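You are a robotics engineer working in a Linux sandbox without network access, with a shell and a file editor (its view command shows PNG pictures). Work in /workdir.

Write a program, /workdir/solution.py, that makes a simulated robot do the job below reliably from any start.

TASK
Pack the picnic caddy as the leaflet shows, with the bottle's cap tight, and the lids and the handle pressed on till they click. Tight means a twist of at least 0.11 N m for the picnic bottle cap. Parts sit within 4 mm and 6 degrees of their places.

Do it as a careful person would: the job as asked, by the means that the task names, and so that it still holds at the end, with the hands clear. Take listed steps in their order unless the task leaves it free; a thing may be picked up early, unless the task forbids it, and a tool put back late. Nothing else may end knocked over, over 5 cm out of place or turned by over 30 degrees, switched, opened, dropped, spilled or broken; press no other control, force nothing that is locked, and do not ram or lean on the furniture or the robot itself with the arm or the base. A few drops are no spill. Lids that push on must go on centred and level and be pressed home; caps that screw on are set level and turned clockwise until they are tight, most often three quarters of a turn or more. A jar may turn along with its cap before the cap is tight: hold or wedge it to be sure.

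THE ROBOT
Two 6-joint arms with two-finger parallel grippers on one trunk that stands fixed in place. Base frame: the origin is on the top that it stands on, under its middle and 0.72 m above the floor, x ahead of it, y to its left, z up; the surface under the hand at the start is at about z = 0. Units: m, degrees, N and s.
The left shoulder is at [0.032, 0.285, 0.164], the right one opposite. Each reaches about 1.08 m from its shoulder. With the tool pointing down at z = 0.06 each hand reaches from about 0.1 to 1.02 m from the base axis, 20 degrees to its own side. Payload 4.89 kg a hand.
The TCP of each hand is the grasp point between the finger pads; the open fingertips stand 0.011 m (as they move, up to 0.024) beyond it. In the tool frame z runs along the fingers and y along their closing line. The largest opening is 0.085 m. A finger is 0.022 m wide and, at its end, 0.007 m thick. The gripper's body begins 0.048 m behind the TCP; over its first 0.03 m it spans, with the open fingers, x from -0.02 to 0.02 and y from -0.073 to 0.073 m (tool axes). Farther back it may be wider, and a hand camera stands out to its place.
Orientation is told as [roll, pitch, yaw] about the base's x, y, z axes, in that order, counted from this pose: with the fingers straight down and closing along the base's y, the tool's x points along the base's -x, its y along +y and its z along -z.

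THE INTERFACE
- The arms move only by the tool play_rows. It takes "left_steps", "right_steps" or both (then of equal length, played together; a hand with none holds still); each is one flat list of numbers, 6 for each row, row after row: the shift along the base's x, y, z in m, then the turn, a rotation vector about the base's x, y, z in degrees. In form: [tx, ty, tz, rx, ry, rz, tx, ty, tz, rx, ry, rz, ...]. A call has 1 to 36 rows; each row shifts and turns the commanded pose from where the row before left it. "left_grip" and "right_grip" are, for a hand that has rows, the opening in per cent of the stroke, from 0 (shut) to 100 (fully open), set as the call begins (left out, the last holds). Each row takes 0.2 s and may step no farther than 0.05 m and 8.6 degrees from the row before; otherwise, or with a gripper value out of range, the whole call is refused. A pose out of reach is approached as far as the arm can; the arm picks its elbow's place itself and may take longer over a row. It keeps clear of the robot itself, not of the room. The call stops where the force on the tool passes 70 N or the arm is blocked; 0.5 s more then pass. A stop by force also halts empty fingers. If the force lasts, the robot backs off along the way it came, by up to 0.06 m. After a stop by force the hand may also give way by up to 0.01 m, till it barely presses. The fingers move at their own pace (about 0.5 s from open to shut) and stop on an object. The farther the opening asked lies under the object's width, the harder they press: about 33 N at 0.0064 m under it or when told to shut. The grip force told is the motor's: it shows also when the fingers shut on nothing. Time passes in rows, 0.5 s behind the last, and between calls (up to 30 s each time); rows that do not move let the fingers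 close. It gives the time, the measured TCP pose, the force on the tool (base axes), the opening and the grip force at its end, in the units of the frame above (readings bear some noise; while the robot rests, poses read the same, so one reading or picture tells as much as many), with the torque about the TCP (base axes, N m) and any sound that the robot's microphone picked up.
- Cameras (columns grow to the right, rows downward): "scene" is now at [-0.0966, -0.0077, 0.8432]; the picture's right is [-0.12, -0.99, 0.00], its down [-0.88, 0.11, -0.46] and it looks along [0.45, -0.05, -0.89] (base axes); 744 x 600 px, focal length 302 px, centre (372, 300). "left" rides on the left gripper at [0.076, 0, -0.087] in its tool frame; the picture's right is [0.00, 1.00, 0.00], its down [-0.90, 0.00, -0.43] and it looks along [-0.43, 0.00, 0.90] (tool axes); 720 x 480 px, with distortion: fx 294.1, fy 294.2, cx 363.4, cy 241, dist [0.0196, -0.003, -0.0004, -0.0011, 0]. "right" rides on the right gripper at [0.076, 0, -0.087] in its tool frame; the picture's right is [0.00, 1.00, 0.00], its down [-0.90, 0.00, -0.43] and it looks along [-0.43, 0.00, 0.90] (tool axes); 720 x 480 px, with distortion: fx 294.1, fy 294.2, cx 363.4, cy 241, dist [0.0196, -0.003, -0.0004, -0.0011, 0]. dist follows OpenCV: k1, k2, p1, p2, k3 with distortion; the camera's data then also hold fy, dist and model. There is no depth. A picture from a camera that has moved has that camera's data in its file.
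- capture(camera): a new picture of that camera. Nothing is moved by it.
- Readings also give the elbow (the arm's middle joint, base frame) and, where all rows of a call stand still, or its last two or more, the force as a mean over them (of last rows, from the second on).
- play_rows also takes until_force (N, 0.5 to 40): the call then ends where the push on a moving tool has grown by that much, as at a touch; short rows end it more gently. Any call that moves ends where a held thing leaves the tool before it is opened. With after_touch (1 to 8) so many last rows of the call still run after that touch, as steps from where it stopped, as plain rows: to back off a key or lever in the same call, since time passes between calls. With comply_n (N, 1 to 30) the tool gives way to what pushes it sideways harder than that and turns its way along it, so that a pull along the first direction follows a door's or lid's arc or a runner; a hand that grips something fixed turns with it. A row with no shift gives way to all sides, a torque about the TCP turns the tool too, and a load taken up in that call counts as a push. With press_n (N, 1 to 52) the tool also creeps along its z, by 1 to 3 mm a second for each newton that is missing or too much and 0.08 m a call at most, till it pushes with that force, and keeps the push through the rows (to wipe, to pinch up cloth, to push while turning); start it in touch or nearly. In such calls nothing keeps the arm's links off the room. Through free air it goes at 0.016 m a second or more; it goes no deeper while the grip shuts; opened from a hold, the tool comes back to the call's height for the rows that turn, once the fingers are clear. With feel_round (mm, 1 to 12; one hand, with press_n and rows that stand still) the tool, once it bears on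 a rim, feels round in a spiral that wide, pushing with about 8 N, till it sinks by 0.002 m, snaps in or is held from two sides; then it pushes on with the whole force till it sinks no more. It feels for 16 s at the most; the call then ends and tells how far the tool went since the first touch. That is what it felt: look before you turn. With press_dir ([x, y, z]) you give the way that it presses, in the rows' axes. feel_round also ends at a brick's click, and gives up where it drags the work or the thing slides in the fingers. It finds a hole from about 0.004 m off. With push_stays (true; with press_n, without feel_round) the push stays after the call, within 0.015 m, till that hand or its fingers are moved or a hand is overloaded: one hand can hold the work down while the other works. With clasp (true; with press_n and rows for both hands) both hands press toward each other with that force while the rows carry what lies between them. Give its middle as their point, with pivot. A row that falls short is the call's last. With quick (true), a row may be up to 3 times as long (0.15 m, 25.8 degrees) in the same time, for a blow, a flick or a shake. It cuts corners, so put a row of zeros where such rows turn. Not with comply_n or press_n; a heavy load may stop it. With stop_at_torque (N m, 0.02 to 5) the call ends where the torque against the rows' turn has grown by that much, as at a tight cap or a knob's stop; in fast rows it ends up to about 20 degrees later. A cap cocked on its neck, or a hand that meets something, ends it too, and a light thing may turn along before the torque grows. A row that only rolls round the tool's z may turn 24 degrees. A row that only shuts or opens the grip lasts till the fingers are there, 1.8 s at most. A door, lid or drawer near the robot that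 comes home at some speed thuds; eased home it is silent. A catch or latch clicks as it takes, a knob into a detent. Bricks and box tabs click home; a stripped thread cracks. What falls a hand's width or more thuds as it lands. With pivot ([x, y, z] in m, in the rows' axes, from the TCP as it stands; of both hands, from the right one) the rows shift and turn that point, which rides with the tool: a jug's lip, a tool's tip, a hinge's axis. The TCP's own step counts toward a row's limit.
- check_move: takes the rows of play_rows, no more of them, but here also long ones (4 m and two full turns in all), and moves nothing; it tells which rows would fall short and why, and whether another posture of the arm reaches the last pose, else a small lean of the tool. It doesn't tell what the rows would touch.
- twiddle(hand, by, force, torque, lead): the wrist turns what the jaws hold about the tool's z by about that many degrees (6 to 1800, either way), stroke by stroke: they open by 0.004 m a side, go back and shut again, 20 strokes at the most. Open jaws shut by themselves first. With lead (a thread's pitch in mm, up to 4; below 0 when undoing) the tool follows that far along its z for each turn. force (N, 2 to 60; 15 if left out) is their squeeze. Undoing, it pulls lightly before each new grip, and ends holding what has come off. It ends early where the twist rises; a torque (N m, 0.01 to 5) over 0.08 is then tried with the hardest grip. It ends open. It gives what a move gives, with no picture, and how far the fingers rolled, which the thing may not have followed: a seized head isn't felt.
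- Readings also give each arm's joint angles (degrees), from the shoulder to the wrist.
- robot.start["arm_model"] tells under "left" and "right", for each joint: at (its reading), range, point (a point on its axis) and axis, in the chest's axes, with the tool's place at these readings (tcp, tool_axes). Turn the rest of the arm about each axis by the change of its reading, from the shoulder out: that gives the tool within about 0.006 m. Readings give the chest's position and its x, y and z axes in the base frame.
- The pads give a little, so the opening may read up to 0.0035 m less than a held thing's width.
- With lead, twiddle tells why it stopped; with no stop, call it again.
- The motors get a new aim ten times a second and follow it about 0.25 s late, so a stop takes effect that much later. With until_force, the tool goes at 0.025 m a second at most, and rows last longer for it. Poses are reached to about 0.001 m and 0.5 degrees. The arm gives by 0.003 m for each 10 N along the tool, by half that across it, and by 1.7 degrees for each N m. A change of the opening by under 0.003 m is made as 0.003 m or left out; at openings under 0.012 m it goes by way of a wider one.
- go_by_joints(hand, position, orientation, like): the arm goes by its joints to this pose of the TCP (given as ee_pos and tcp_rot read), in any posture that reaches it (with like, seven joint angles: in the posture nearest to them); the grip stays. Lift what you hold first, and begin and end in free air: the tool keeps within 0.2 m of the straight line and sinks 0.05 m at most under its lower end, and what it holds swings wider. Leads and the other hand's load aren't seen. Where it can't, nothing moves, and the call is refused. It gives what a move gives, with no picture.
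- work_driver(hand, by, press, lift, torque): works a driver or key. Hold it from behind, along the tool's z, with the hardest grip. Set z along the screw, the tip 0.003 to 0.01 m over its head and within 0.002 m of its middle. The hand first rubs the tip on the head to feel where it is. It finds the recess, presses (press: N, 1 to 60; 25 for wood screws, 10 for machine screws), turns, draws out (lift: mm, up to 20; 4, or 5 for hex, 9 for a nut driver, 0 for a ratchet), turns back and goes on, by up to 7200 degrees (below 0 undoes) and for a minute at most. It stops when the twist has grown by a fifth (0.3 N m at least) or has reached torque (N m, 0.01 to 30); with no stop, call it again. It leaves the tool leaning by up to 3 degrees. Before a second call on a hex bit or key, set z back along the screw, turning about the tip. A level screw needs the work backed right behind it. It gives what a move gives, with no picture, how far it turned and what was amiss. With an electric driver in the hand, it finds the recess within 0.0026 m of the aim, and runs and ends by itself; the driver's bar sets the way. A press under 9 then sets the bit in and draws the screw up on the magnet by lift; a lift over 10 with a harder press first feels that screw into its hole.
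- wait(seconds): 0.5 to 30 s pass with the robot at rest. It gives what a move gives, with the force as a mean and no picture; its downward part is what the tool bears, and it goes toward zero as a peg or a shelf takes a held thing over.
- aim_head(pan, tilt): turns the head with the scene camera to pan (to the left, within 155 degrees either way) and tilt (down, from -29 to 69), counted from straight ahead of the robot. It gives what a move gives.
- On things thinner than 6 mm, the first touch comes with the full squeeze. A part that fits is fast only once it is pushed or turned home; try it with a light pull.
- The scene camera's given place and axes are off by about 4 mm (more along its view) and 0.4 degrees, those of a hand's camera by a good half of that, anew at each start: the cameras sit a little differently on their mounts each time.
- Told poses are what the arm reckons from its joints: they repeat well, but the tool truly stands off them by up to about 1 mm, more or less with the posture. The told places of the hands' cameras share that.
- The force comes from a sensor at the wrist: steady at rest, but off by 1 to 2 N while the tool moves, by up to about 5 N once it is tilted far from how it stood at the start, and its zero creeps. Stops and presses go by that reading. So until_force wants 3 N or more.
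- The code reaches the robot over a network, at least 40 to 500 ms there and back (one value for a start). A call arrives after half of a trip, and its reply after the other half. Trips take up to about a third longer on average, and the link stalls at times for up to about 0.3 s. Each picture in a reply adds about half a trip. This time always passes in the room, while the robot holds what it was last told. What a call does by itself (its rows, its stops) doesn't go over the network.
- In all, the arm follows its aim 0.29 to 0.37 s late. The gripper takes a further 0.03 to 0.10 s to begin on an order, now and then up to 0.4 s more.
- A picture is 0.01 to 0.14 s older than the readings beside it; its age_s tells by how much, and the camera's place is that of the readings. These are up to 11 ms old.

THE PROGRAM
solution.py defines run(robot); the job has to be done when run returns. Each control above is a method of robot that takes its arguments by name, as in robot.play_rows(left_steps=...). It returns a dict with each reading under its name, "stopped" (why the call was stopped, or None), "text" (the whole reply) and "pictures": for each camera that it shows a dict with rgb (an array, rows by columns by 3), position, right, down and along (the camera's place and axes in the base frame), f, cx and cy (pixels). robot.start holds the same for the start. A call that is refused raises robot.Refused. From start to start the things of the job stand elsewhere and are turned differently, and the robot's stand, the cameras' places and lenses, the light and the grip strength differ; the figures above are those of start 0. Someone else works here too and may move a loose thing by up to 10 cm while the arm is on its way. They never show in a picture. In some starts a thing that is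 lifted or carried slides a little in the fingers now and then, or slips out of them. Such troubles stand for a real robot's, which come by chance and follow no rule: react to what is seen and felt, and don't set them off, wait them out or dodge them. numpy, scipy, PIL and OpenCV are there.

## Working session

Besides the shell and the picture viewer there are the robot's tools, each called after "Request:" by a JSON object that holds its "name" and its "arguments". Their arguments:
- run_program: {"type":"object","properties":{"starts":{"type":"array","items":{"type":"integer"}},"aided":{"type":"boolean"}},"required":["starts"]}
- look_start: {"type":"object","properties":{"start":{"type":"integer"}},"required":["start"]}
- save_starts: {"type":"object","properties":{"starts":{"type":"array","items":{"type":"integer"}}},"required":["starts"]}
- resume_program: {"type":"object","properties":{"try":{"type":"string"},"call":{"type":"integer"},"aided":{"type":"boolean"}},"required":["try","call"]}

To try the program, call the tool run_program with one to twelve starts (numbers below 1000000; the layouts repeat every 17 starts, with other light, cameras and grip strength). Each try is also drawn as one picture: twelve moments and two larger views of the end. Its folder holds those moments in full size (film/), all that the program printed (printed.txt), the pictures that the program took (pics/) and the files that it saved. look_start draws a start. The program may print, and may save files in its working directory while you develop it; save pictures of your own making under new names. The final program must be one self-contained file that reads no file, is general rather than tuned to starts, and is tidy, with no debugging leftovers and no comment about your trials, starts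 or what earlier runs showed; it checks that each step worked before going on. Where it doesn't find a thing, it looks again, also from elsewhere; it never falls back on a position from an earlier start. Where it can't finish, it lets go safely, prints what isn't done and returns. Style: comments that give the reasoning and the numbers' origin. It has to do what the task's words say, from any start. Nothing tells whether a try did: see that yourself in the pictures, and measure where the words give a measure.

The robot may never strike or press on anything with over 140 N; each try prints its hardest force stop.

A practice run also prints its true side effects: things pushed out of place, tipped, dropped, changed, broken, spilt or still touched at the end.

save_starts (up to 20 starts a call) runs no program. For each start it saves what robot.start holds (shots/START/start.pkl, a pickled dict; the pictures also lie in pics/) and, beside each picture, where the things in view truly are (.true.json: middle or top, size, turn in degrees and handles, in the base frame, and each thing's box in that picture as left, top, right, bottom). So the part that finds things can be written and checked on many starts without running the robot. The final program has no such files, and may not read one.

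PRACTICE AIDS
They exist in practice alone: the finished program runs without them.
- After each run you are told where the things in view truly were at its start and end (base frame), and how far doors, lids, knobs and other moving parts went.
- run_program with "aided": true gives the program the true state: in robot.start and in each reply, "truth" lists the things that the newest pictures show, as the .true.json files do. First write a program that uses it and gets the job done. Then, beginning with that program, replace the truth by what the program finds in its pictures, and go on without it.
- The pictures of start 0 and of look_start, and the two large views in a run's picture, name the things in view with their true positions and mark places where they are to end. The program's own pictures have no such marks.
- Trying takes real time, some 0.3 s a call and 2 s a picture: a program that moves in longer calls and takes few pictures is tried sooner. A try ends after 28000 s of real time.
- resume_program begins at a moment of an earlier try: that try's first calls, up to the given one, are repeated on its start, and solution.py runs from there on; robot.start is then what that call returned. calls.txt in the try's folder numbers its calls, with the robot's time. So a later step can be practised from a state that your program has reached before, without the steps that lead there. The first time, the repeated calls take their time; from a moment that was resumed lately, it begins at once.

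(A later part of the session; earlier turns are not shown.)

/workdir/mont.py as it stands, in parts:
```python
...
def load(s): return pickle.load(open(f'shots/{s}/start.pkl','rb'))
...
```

View /tmp/m0.png

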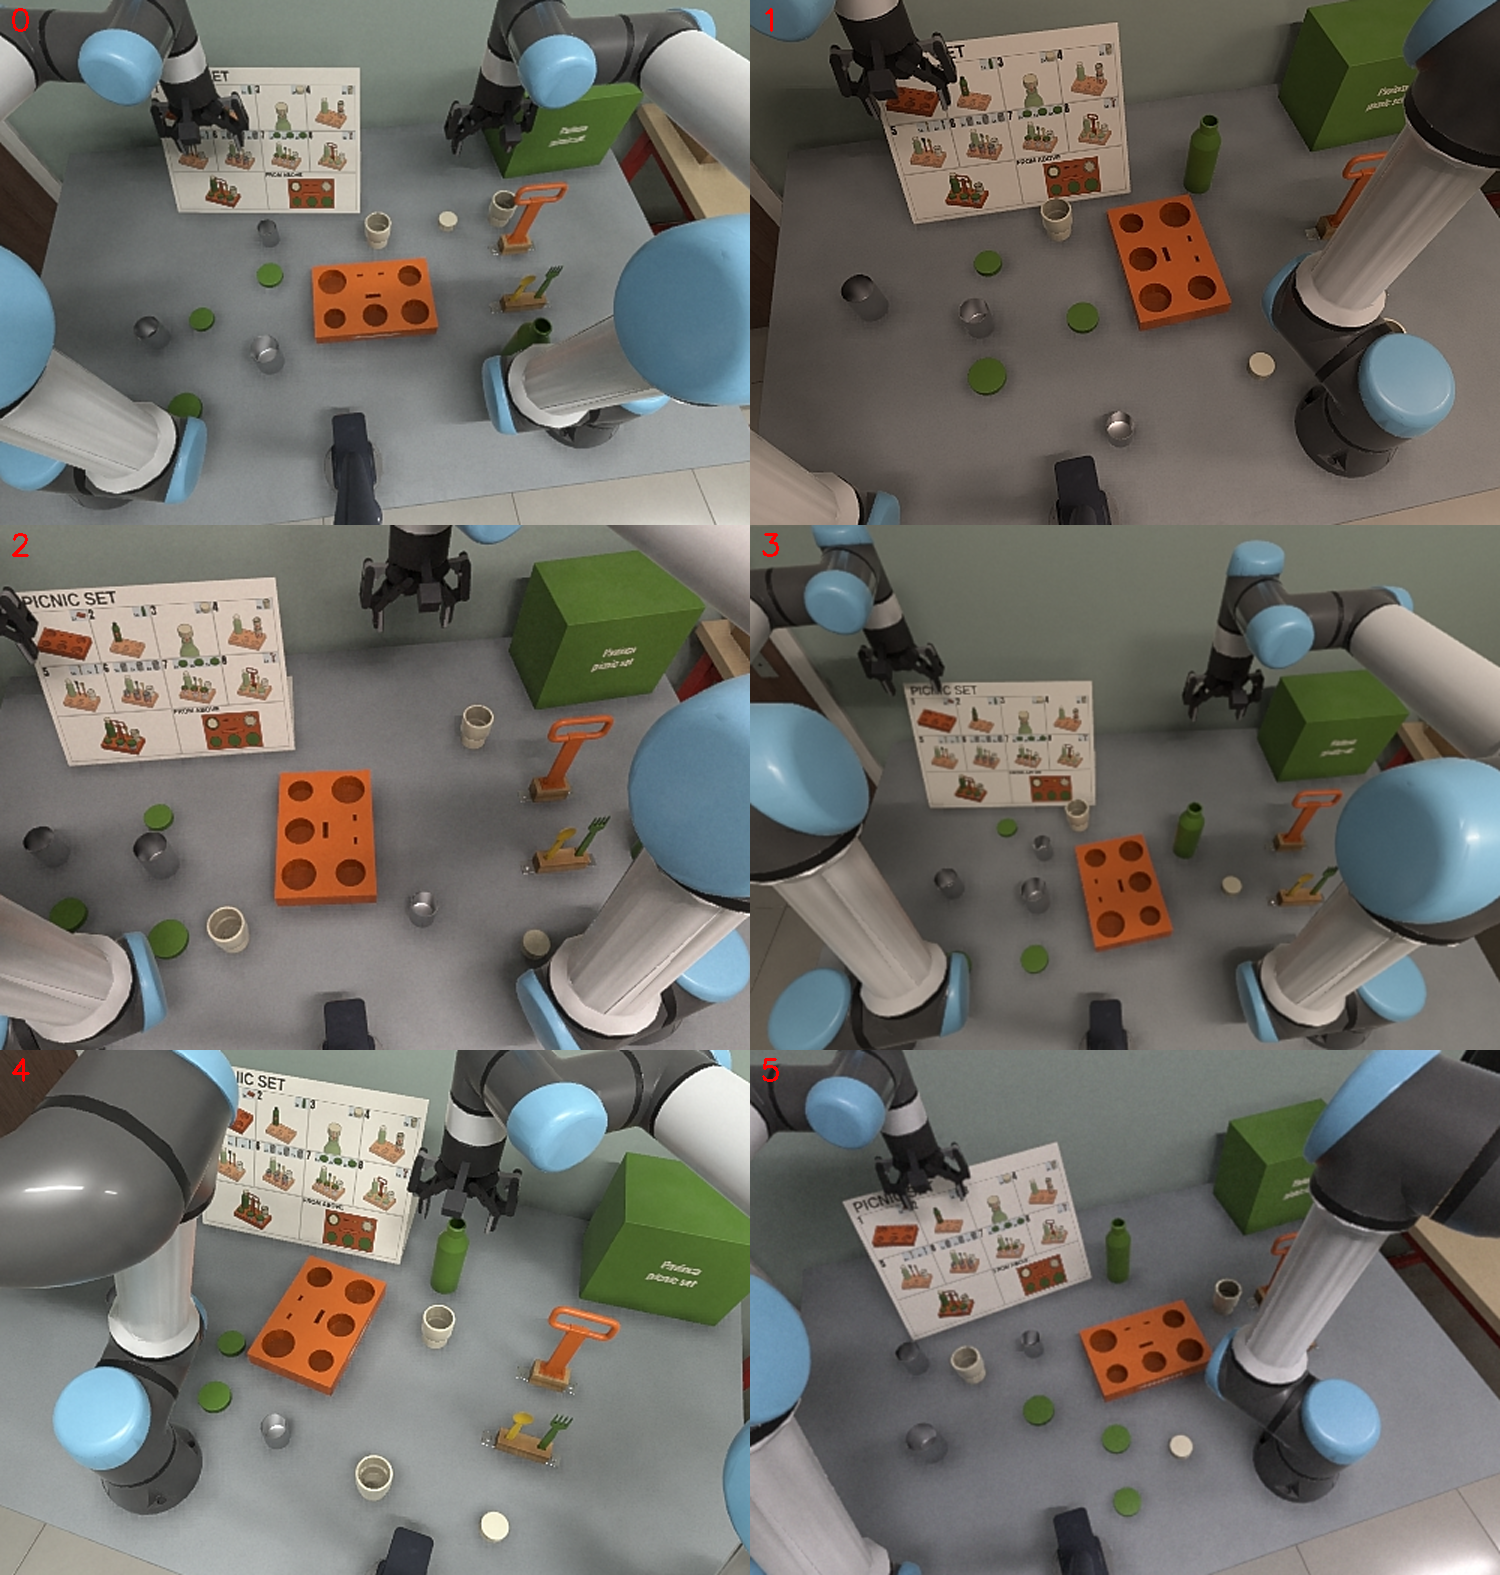

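View /tmp/m1.png

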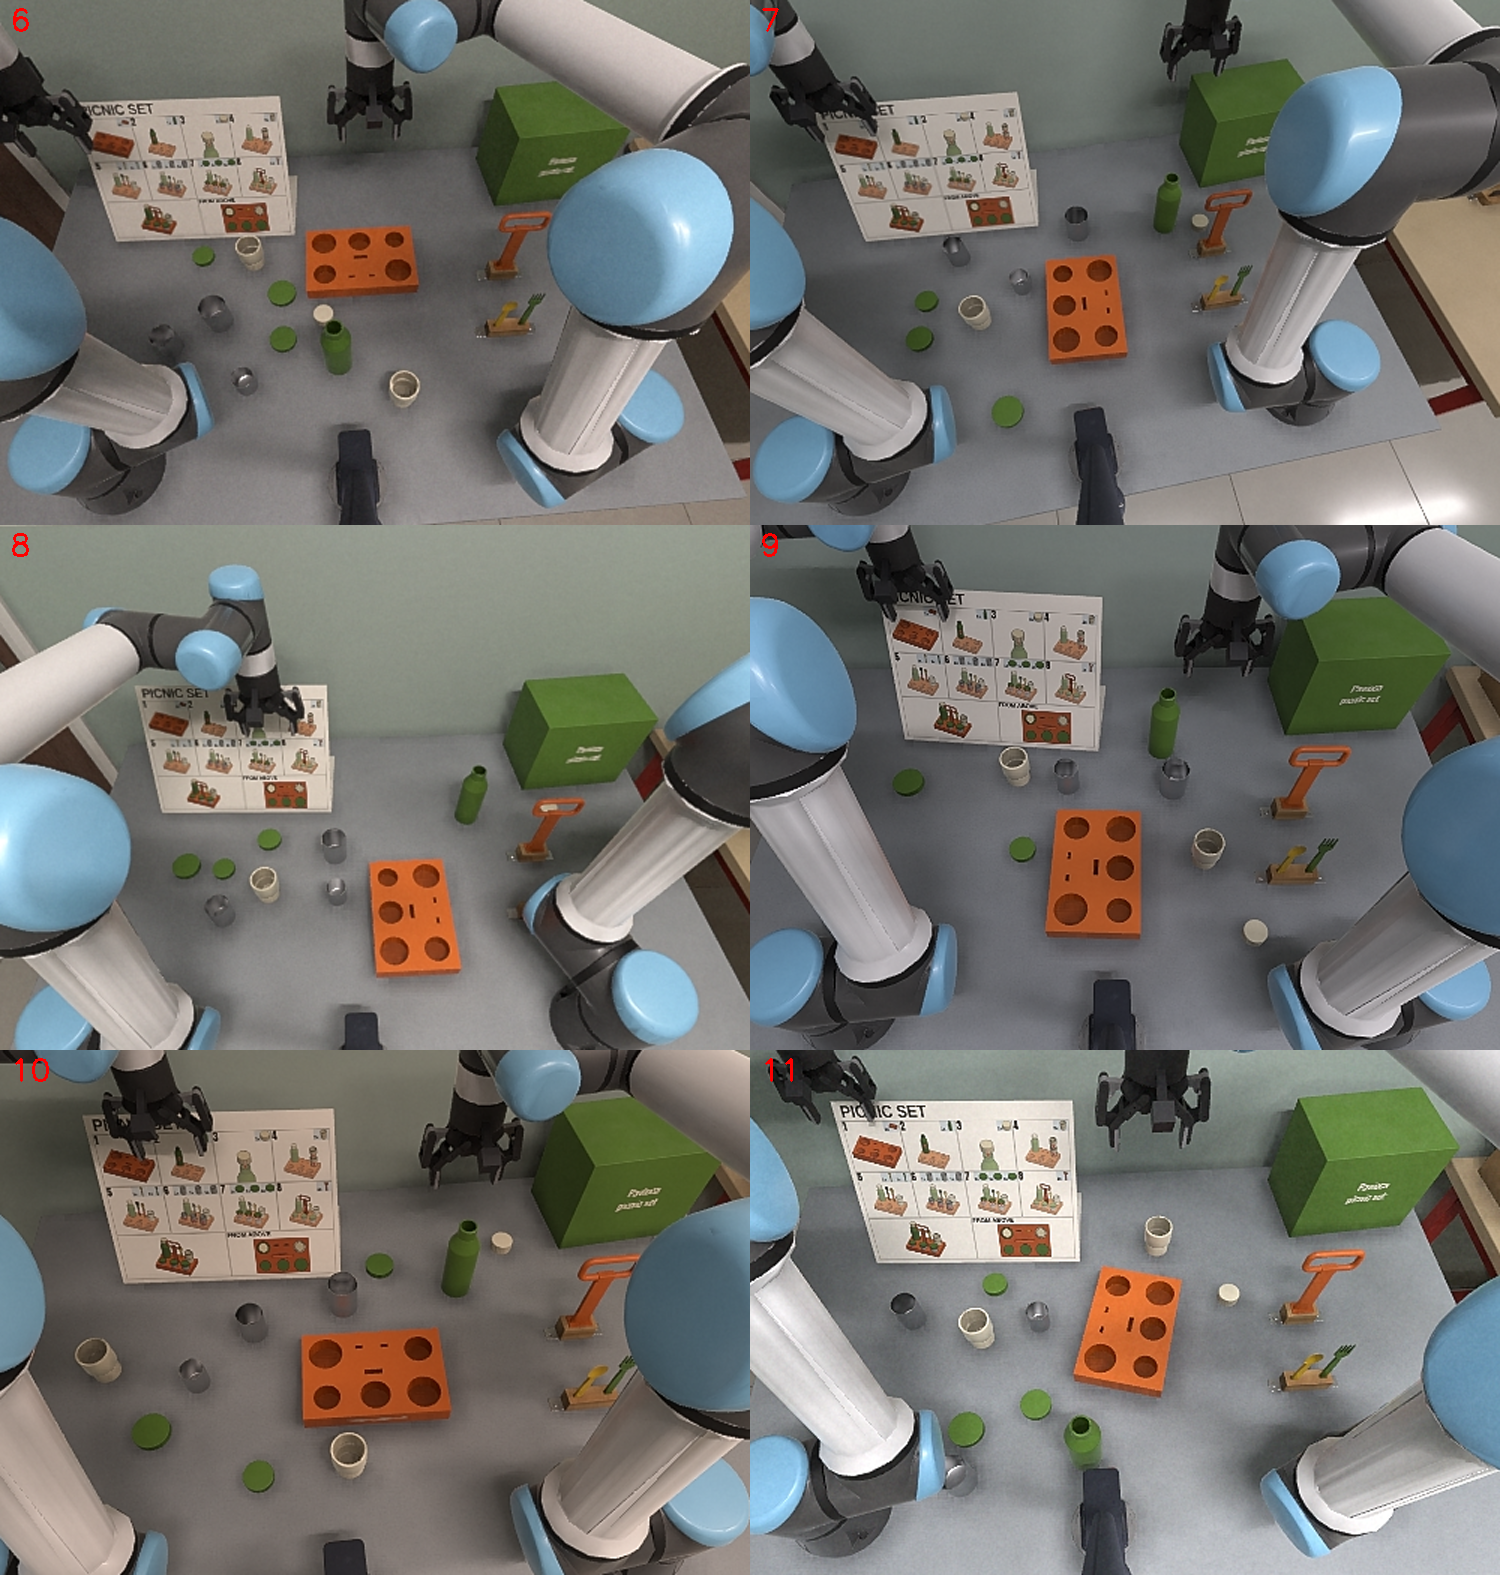

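View /tmp/m2.png

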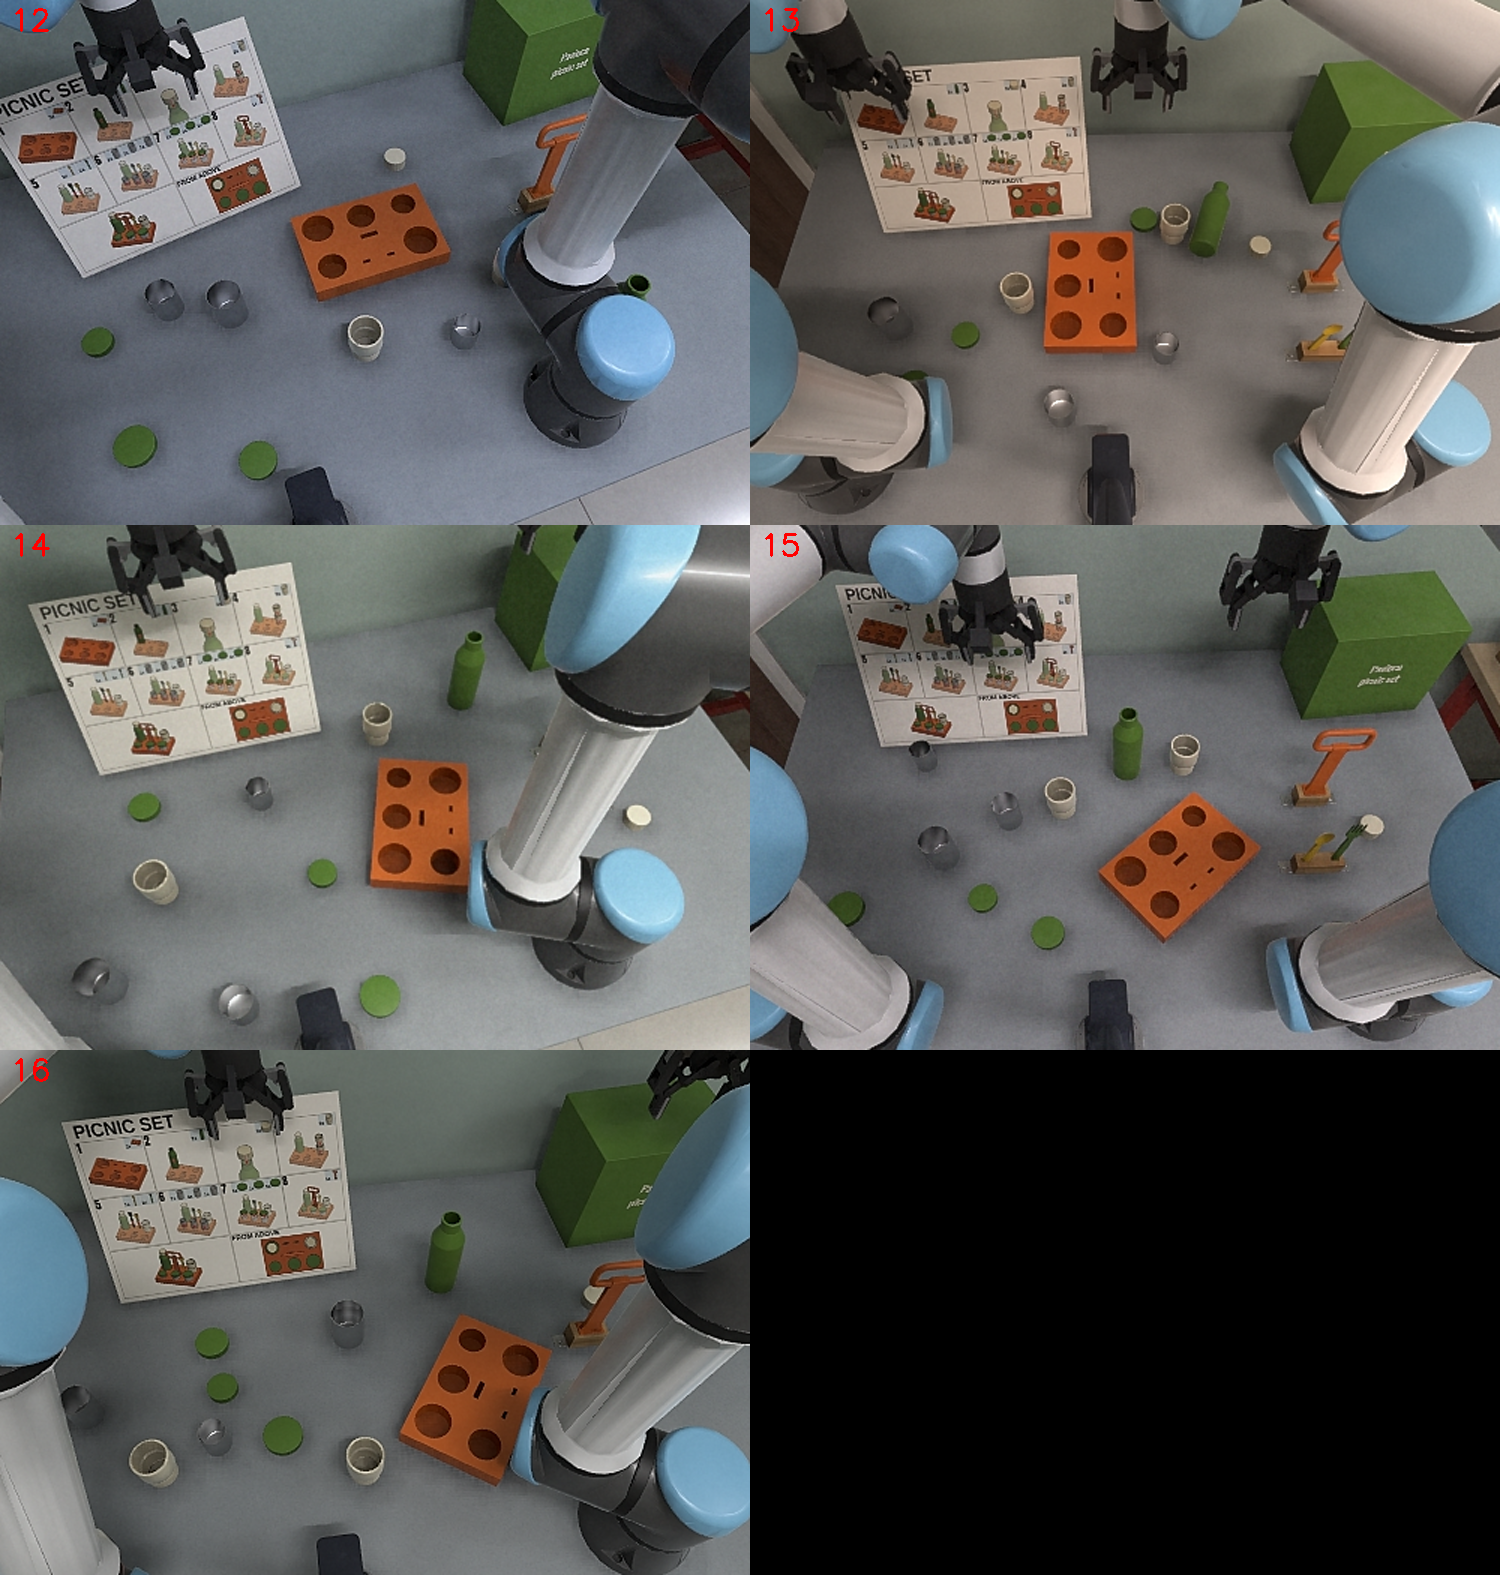

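Request:
{"name": "look_start", "arguments": {"start": 13}}

```text
time_s: 0.0
left_ee_pos: [0.4962, 0.3413, 0.3174]
left_tcp_rot: [0.0, 0.0, 0.0]
left_force: [0.0, 0.0, 0.0]
left_ft_torque: [0.0, 0.0, 0.0]
left_grip_width: 0.0853
left_finger_force: 0.0
left_joint angles: [-7.4, -9.3, 0.0, 102.8, 93.5, 90.0, -7.4]
left_elbow: [-0.0069, 0.4041, 0.583]
right_ee_pos: [0.5578, -0.0546, 0.274]
right_tcp_rot: [0.0, 0.1, 0.0]
right_force: [0.0, 0.0, 0.0]
right_ft_torque: [0.0, 0.0, 0.0]
right_grip_width: 0.0853
right_finger_force: 0.0
right_joint angles: [23.7, 15.7, 0.0, 82.7, 98.3, 90.0, 23.7]
right_elbow: [0.1621, -0.367, 0.5731]
chest position: [-0.0, 0.0, 0.1641]
chest axes: [[1.0, 0.0, 0.0], [0.0, 1.0, 0.0], [0.0, 0.0, 1.0]]
head pan, tilt: [-1.3, 62.3]
pictures: runs/002_start13/pics/000_scene.png, runs/002_start13/pics/000_right.png, runs/002_start13/pics/000_left.png
```

View /workdir/runs/002_start13/pics/000_scene.png

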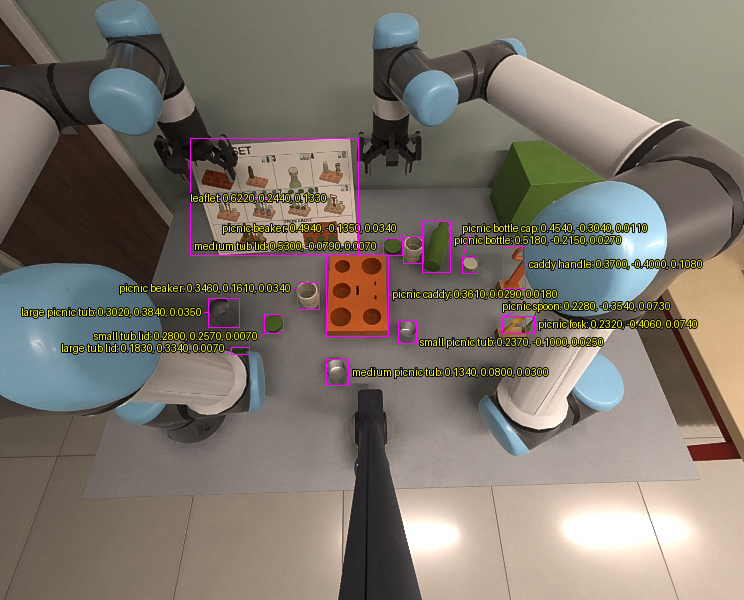

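View /workdir/runs/002_start13/pics/000_right.png

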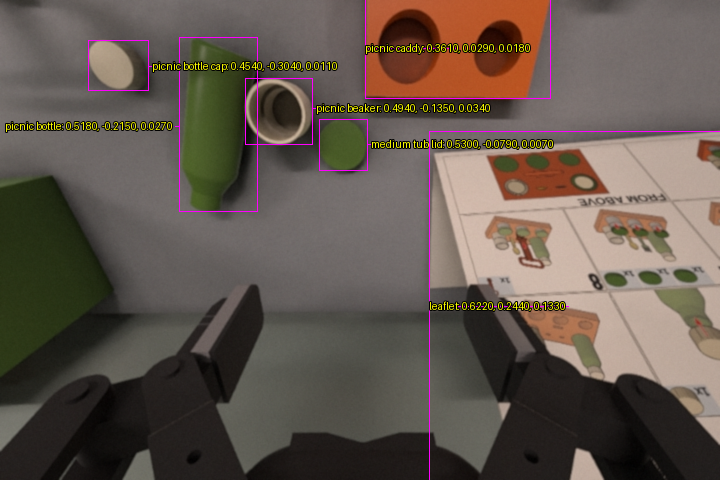

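```bash
cd /workdir; mkdir -p dev; cat > dev/base0.py <<'E'
import numpy as np, cv2, pickle
from scipy.spatial.transform import Rotation as Rot
R0=np.diag([-1.,1.,-1.])
def rpy2R(rpy): return Rot.from_euler('xyz',rpy,degrees=True).as_matrix()@R0
class B:
    def __init__(s,robot): s.r=robot; s.s=robot.start; s.n=0
    def pose(s,h): return np.array(s.s[h+'_ee_pos']),rpy2R(s.s[h+'_tcp_rot'])
    def move(s,h,p,rpy=None,grip=None,step=0.045,rs=8,**kw):
        p0,Ra=s.pose(h)
        Rb=Ra if rpy is None else rpy2R(rpy)
        rv=Rot.from_matrix(Rb@Ra.T).as_rotvec(degrees=True)
        d=np.array(p)-p0
        n=int(max(1,np.ceil(np.linalg.norm(d)/step),np.ceil(np.linalg.norm(rv)/rs)))
        row=list(np.r_[d,rv]/n)
        while n>0:
            k=min(n,36); n-=k
            a={h+'_steps':[float(x) for x in row*k]}
            if grip is not None: a[h+'_grip']=grip
            s.s=s.r.play_rows(**a,**kw)
            if s.s['stopped']: print('STOP',s.s['stopped']); break
        return s.s
    def cap(s,c,name):
        r=s.r.capture(camera=c)
        pickle.dump(r,open(f'{name}.pkl','wb'))
        return r
E
cat dev/base0.py > solution.py; cat >> solution.py <<'E'
def run(robot):
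    b=B(robot)
    r=b.move('left',[0.42,0.2,0.33])
    print(r['text']); print(list(r.keys()), list(r['pictures'].keys()))
    for i,(y,z) in enumerate([(0.28,0.27),(0.18,0.27),(0.08,0.27),(-0.01,0.27),(-0.01,0.19),(0.08,0.19),(0.18,0.19),(0.28,0.19)]):
        x=0.675-0.0965*(1-z/0.265)-0.085+(y-0.122)*0.12
        b.move('left',[x-0.01,y,z],[0,-55,-7])
        r=b.cap('left',f'leaf{i}')
    print(r['text'])
    b.move('left',[0.42,0.2,0.3],[0,0,0])
    b.move('left',[0.42,0.3,0.3],[0,0,0])
    # caddy from above
    b.move('right',[0.40,-0.25,0.3],[0,0,0])
    b.move('right',[0.42,-0.074,0.16],[0,0,0]); b.cap('right','caddy0')
    b.move('right',[0.38,-0.074,0.16],[0,15,0]); b.cap('right','caddy1')
    b.move('right',[0.40,-0.074,0.3],[0,0,0])
    b.move('right',[0.45,-0.4,0.3],[0,0,0]); b.cap('right','h0')
    b.move('right',[0.33,-0.38,0.27],[0,0,0]); b.cap('right','h1')
    b.move('right',[0.33,-0.38,0.3],[0,0,180-1]); b.cap('right','h2')
    print(b.s['text'])
    r=robot.check_move(right_steps=[0,0,0,0,0,90]);print(r)
    r=robot.aim_head(pan=0,tilt=65); print(r['text'],list(r['pictures']))
    r=robot.wait(seconds=0.5); print(r['text'],list(r['pictures']))
E
```

```text
(no output)
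```

Request:
{"name": "run_program", "arguments": {"starts": [0], "aided": true}}

```text
start 0: the program ran to its end; ended at 39 s after 34 calls; force stops 0; side effects: picnic bottle is still touched; picture: runs/003_start0/film.png
truly, at the start (base frame, m): picnic caddy middle [0.319, -0.074, 0.018], turned -92.0 degrees; small picnic tub middle [0.506, 0.133, 0.025], turned -103.0 degrees; medium picnic tub middle [0.292, 0.362, 0.03], turned 83.0 degrees; large picnic tub middle [0.217, 0.14, 0.035], turned -172.0 degrees; picnic bottle middle [0.164, -0.333, 0.083], turned 50.0 degrees; picnic beaker middle [0.501, -0.388, 0.034], turned -21.0 degrees; picnic beaker middle [0.475, -0.105, 0.034], turned 56.0 degrees; picnic fork middle [0.282, -0.406, 0.074], turned -90.0 degrees; picnic spoon middle [0.278, -0.354, 0.073], turned -90.0 degrees; small tub lid middle [0.322, 0.276, 0.007], turned -14.0 degrees; medium tub lid middle [0.41, 0.136, 0.007], turned -12.0 degrees; large tub lid middle [0.14, 0.3, 0.007], turned -66.0 degrees; picnic bottle cap middle [0.502, -0.269, 0.011], turned -84.0 degrees; caddy handle middle [0.42, -0.4, 0.108], turned -90.0 degrees; leaflet middle [0.675, 0.122, 0.133], turned -97.0 degrees; picnic gift box middle [0.71, -0.55, 0.105], turned -86.0 degrees
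truly, at the end (base frame, m): picnic caddy middle [0.319, -0.074, 0.018], turned -92.0 degrees; small picnic tub middle [0.506, 0.133, 0.025], turned -103.0 degrees; medium picnic tub middle [0.292, 0.362, 0.03], turned 83.0 degrees; large picnic tub middle [0.217, 0.14, 0.035], turned -172.0 degrees; picnic bottle middle [0.188, -0.348, 0.086], turned 49.0 degrees; picnic beaker middle [0.501, -0.388, 0.034], turned -21.0 degrees; picnic beaker middle [0.475, -0.105, 0.034], turned 56.0 degrees; picnic fork middle [0.282, -0.406, 0.074], turned -90.0 degrees; picnic spoon middle [0.278, -0.354, 0.073], turned -90.0 degrees; small tub lid middle [0.322, 0.276, 0.007], turned -14.0 degrees; medium tub lid middle [0.41, 0.136, 0.007], turned -12.0 degrees; picnic bottle cap middle [0.502, -0.269, 0.011], turned -84.0 degrees; caddy handle middle [0.42, -0.4, 0.108], turned -90.0 degrees; leaflet middle [0.675, 0.122, 0.133], turned -97.0 degrees
ntre': [0.278, -0.354, 0.073], 'size': [0.028, 0.006, 0.136], 'yaw': -90.0, 'tilt': 2, 'foot_top_z': [0.005, 0.141]}, {'name': 'small tub lid', 'centre': [0.322, 0.276, 0.007], 'size': [0.049, 0.049, 0.013], 'yaw': -14.0, 'tilt': 0, 'foot_top_z': [0.0, 0.013]}, {'name': 'medium tub lid', 'centre': [0.41, 0.136, 0.007], 'size': [0.055, 0.055, 0.013], 'yaw': -12.0, 'tilt': 0, 'foot_top_z': [0.0, 0.013]}, {'name': 'large tub lid', 'centre': [0.14, 0.3, 0.007], 'size': [0.061, 0.061, 0.013], 'yaw': -66.0, 'tilt': 0, 'foot_top_z': [0.0, 0.013]}, {'name': 'picnic bottle cap', 'centre': [0.502, -0.269, 0.011], 'size': [0.041, 0.041, 0.021], 'yaw': -84.0, 'tilt': 0, 'foot_top_z': [0.0, 0.021]}, {'name': 'caddy handle', 'centre': [0.42, -0.4, 0.108], 'size': [0.101, 0.024, 0.203], 'yaw': -90.0, 'tilt': 0, 'foot_top_z': [0.006, 0.209]},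 {'name': 'leaflet', 'centre': [0.675, 0.122, 0.133], 'size': [0.42, 0.193, 0.265], 'yaw': -97.0, 'tilt': 0, 'foot_top_z': [0.0, 0.265]}], 'pictures': {}}
time_s: 37.6
left_ee_pos: [0.4205, 0.2994, 0.2995]
left_tcp_rot: [0.2, 0.2, -0.1]
left_force: [0.5, -0.4, 0.1]
left_ft_torque: [0.04, 0.07, 0.0]
left_grip_width: 0.0851
left_finger_force: 0.1
left_joint angles: [-2.0, -18.4, 0.0, 112.1, 93.6, 90.2, -2.1]
left_elbow: [-0.0738, 0.408, 0.5668]
right_ee_pos: [0.331, -0.378, 0.2962]
right_tcp_rot: [0.3, 0.4, 155.1]
right_force: [0.6, 1.1, -1.4]
right_ft_torque: [-0.18, 0.08, 0.01]
right_grip_width: 0.0851
right_finger_force: 0.0
right_joint angles: [-20.2, -36.4, 0.0, 121.8, 85.7, 90.3, -175.2]
right_elbow: [-0.174, -0.3272, 0.506]
chest position: [-0.0, 0.0001, 0.164]
chest axes: [[1.0, 0.0, 0.0], [0.0, 1.0, 0.0], [0.0, 0.0, 1.0]]
head pan, tilt: [0.1, 65.0] []
time_s: 38.8
left_ee_pos: [0.4205, 0.2994, 0.2995]
left_tcp_rot: [0.2, 0.2, -0.1]
left_force: [0.8, -0.1, 0.1]
left_mean force: [0.6, -0.16, 0.11]
left_ft_torque: [0.0, 0.11, 0.0]
left_grip_width: 0.0851
left_finger_force: 0.1
left_joint angles: [-2.0, -18.4, 0.0, 112.1, 93.6, 90.2, -2.1]
left_elbow: [-0.0738, 0.408, 0.5668]
right_ee_pos: [0.331, -0.378, 0.2962]
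right_tcp_rot: [0.3, 0.4, 155.1]
right_force: [0.4, 1.0, -1.1]
right_mean force: [0.57, 1.03, -1.17]
right_ft_torque: [-0.16, 0.05, 0.01]
right_grip_width: 0.0851
right_finger_force: 0.0
right_joint angles: [-20.2, -36.4, 0.0, 121.8, 85.7, 90.3, -175.2]
right_elbow: [-0.174, -0.3272, 0.506]
chest position: [-0.0, 0.0001, 0.164]
chest axes: [[1.0, 0.0, 0.0], [0.0, 1.0, 0.0], [0.0, 0.0, 1.0]]
head pan, tilt: [0.1, 65.0] []
```

```bash
cd /workdir; ls runs/003_start0 runs/003_start0/*/; cat runs/003_start0/calls.txt; cut -c1-400 runs/003_start0/printed.txt | head -120
```

```text
runs/003_start0:
caddy0.pkl
caddy1.pkl
calls.txt
film
film.png
h0.pkl
h1.pkl
h2.pkl
leaf0.pkl
leaf1.pkl
leaf2.pkl
leaf3.pkl
leaf4.pkl
leaf5.pkl
leaf6.pkl
leaf7.pkl
pics
printed.txt
solution.py

runs/003_start0/film/:
00_0s.png
01_5s.png
02_5s.png
03_10s.png
04_18s.png
05_18s.png
06_25s.png
07_25s.png
08_31s.png
09_36s.png
10_36s.png
11_39s.png

runs/003_start0/pics/:
000_left.json
000_left.png
000_right.json
000_right.png
000_scene.json
000_scene.png
003_left.json
003_left.png
006_left.json
006_left.png
008_left.json
008_left.png
010_left.json
010_left.png
012_left.json
012_left.png
015_left.json
015_left.png
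017_left.json
017_left.png
019_left.json
019_left.png
025_right.json
025_right.png
028_right.json
028_right.png
031_right.json
031_right.png
034_right.json
034_right.png
037_right.json
037_right.png
1 1.3 s play_rows
2 3.6 s play_rows
3 3.8 s capture
4 5.3 s play_rows
5 5.5 s capture
6 7.0 s play_rows
7 7.2 s capture
8 8.7 s play_rows
9 8.9 s capture
10 10.2 s play_rows
11 10.4 s capture
12 11.7 s play_rows
13 11.9 s capture
14 13.4 s play_rows
15 13.6 s capture
16 15.0 s play_rows
17 15.2 s capture
18 18.4 s play_rows
19 19.8 s play_rows
20 21.2 s play_rows
21 23.2 s play_rows
22 23.4 s capture
23 24.6 s play_rows
24 24.8 s capture
25 26.5 s play_rows
26 28.9 s play_rows
27 29.1 s capture
28 30.6 s play_rows
29 30.8 s capture
30 35.9 s play_rows
31 36.1 s capture
32 36.4 s check_move
33 37.6 s aim_head
34 38.8 s wait
time_s: 1.3
left_ee_pos: [0.4195, 0.2, 0.3298]
left_tcp_rot: [-0.1, -0.2, -0.1]
left_force: [0.2, 0.1, 0.2]
left_ft_torque: [-0.01, 0.04, 0.0]
left_grip_width: 0.0851
left_finger_force: 0.1
left_joint angles: [12.9, -12.6, 0.0, 103.7, 91.2, 90.0, 12.9]
left_elbow: [-0.0319, 0.4339, 0.579]
right_ee_pos: [0.4817, -0.2867, 0.253]
right_tcp_rot: [0.1, -0.1, 0.1]
right_force: [0.0, 0.0, 0.0]
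right_ft_torque: [0.01, 0.0, 0.0]
right_grip_width: 0.0851
right_finger_force: 0.0
right_joint angles: [-0.1, -8.2, 0.0, 111.4, 103.3, 89.9, -0.2]
right_elbow: [-0.0002, -0.413, 0.5849]
left joints allow a turn about the tool's z of: [180.0, -160.0]
chest position: [-0.0, 0.0001, 0.164]
chest axes: [[1.0, 0.0001, 0.0], [-0.0001, 1.0, 0.0], [0.0, 0.0, 1.0]]
head pan, tilt: [-6.9, 62.8]
['stopped', 'text', 'time_s', 'left_ee_pos', 'left_tcp_rot', 'left_force', 'left_ft_torque', 'left_grip_width', 'left_finger_force', 'left_joint angles', 'left_elbow', 'right_ee_pos', 'right_tcp_rot', 'right_force', 'right_ft_torque', 'right_grip_width', 'right_finger_force', 'right_joint angles', 'right_elbow', "left joints allow a turn about the tool's z of", 'chest position', 'chest axes', 'hea
taken
time_s: 35.9
left_ee_pos: [0.4205, 0.2994, 0.2995]
left_tcp_rot: [0.2, 0.2, -0.1]
left_force: [0.6, -0.2, 0.2]
left_ft_torque: [0.02, 0.09, 0.0]
left_grip_width: 0.0851
left_finger_force: 0.0
left_joint angles: [-2.0, -18.4, 0.0, 112.1, 93.6, 90.2, -2.1]
left_elbow: [-0.0738, 0.408, 0.5668]
right_ee_pos: [0.331, -0.378, 0.2961]
right_tcp_rot: [0.3, 0.4, 155.1]
right_force: [0.6, 1.1, -1.1]
right_ft_torque: [-0.18, 0.08, 0.0]
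right_grip_width: 0.0851
right_finger_force: 0.1
right_joint angles: [-20.1, -36.4, 0.0, 121.8, 85.7, 90.3, -175.3]
right_elbow: [-0.174, -0.3272, 0.506]
right hand out of reach, approached as far as the arm can: row 21 (row 21: joint 6 at its end (1 is at the shoulder); short by 0.003 m and 8.0 degrees)
right joints allow a turn about the tool's z of: [350.0, 0.0]
chest position: [-0.0, 0.0001, 0.164]
chest axes: [[1.0, 0.0, 0.0], [0.0, 1.0, 0.0], [0.0, 0.0, 1.0]]
head pan, tilt: [-6.9, 62.8]
{'stopped': None, 'text': 'right hand would fall short: row 1 (row 1: joint 6 at its end (1 is at the shoulder); short by 0.001 m and 90.0 degrees; another posture of the arm reaches the last pose)', 'right hand would fall short': 'row 1 (row 1: joint 6 at its end (1 is at the shoulder); short by 0.001 m and 90.0 degrees; another posture of the arm reaches the last pose)', 'truth': [{'name': 'picn
time_s: 37.6
left_ee_pos: [0.4205, 0.2994, 0.2995]
left_tcp_rot: [0.2, 0.2, -0.1]
left_force: [0.5, -0.4, 0.1]
left_ft_torque: [0.04, 0.07, 0.0]
left_grip_width: 0.0851
left_finger_force: 0.1
left_joint angles: [-2.0, -18.4, 0.0, 112.1, 93.6, 90.2, -2.1]
left_elbow: [-0.0738, 0.408, 0.5668]
right_ee_pos: [0.331, -0.378, 0.2962]
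right_tcp_rot: [0.3, 0.4, 155.1]
right_force: [0.6, 1.1, -1.4]
right_ft_torque: [-0.18, 0.08, 0.01]
right_grip_width: 0.0851
right_finger_force: 0.0
right_joint angles: [-20.2, -36.4, 0.0, 121.8, 85.7, 90.3, -175.2]
right_elbow: [-0.174, -0.3272, 0.506]
chest position: [-0.0, 0.0001, 0.164]
chest axes: [[1.0, 0.0, 0.0], [0.0, 1.0, 0.0], [0.0, 0.0, 1.0]]
head pan, tilt: [0.1, 65.0] []
time_s: 38.8
left_ee_pos: [0.4205, 0.2994, 0.2995]
left_tcp_rot: [0.2, 0.2, -0.1]
left_force: [0.8, -0.1, 0.1]
left_mean force: [0.6, -0.16, 0.11]
left_ft_torque: [0.0, 0.11, 0.0]
left_grip_width: 0.0851
left_finger_force: 0.1
left_joint angles: [-2.0, -18.4, 0.0, 112.1, 93.6, 90.2, -2.1]
left_elbow: [-0.0738, 0.408, 0.5668]
right_ee_pos: [0.331, -0.378, 0.2962]
right_tcp_rot: [0.3, 0.4, 155.1]
right_force: [0.4, 1.0, -1.1]
right_mean force: [0.57, 1.03, -1.17]
right_ft_torque: [-0.16, 0.05, 0.01]
right_grip_width: 0.0851
right_finger_force: 0.0
right_joint angles: [-20.2, -36.4, 0.0, 121.8, 85.7, 90.3, -175.2]
right_elbow: [-0.174, -0.3272, 0.506]
chest position: [-0.0, 0.0001, 0.164]
chest axes: [[1.0, 0.0, 0.0], [0.0, 1.0, 0.0], [0.0, 0.0, 1.0]]
head pan, tilt: [0.1, 65.0] []
```

View /workdir/runs/003_start0/film.png

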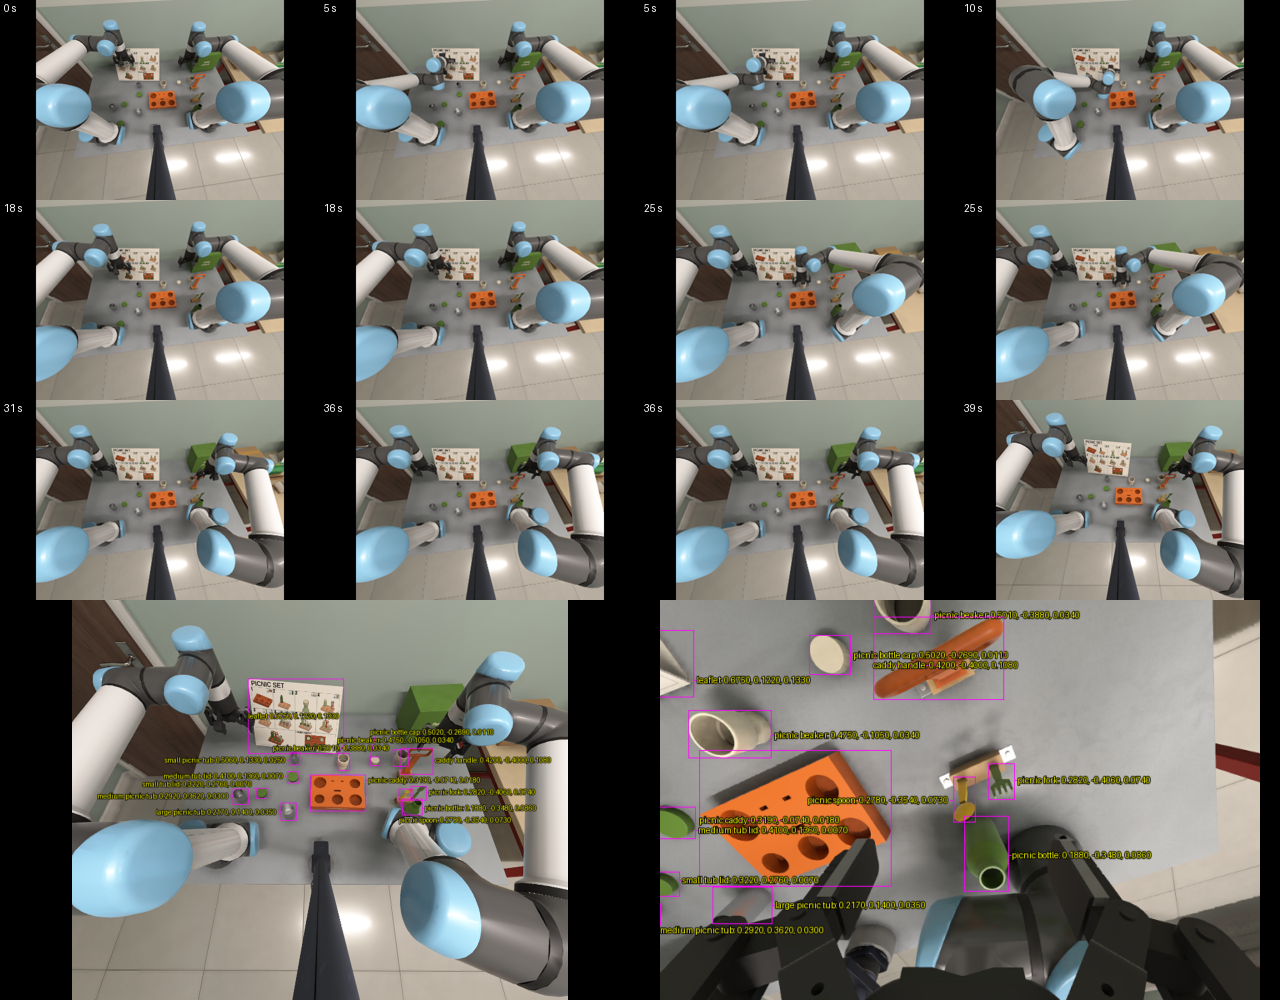

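```bash
cd /workdir; cat > dev/leaf.py <<'E'
import cv2,pickle,numpy as np
ims=[]
for i in range(8):
    r=pickle.load(open(f'runs/003_start0/leaf{i}.pkl','rb'))
    im=r['pictures']['left']['rgb'][::-1,::-1,::-1]
    ims.append(im)
cv2.imwrite('/tmp/a.png',np.vstack([np.hstack(ims[0:2]),np.hstack(ims[2:4]),np.hstack([ims[7],ims[6]]),np.hstack([ims[5],ims[4]])]))
E
python3 dev/leaf.py
```

```text
(no output)
```

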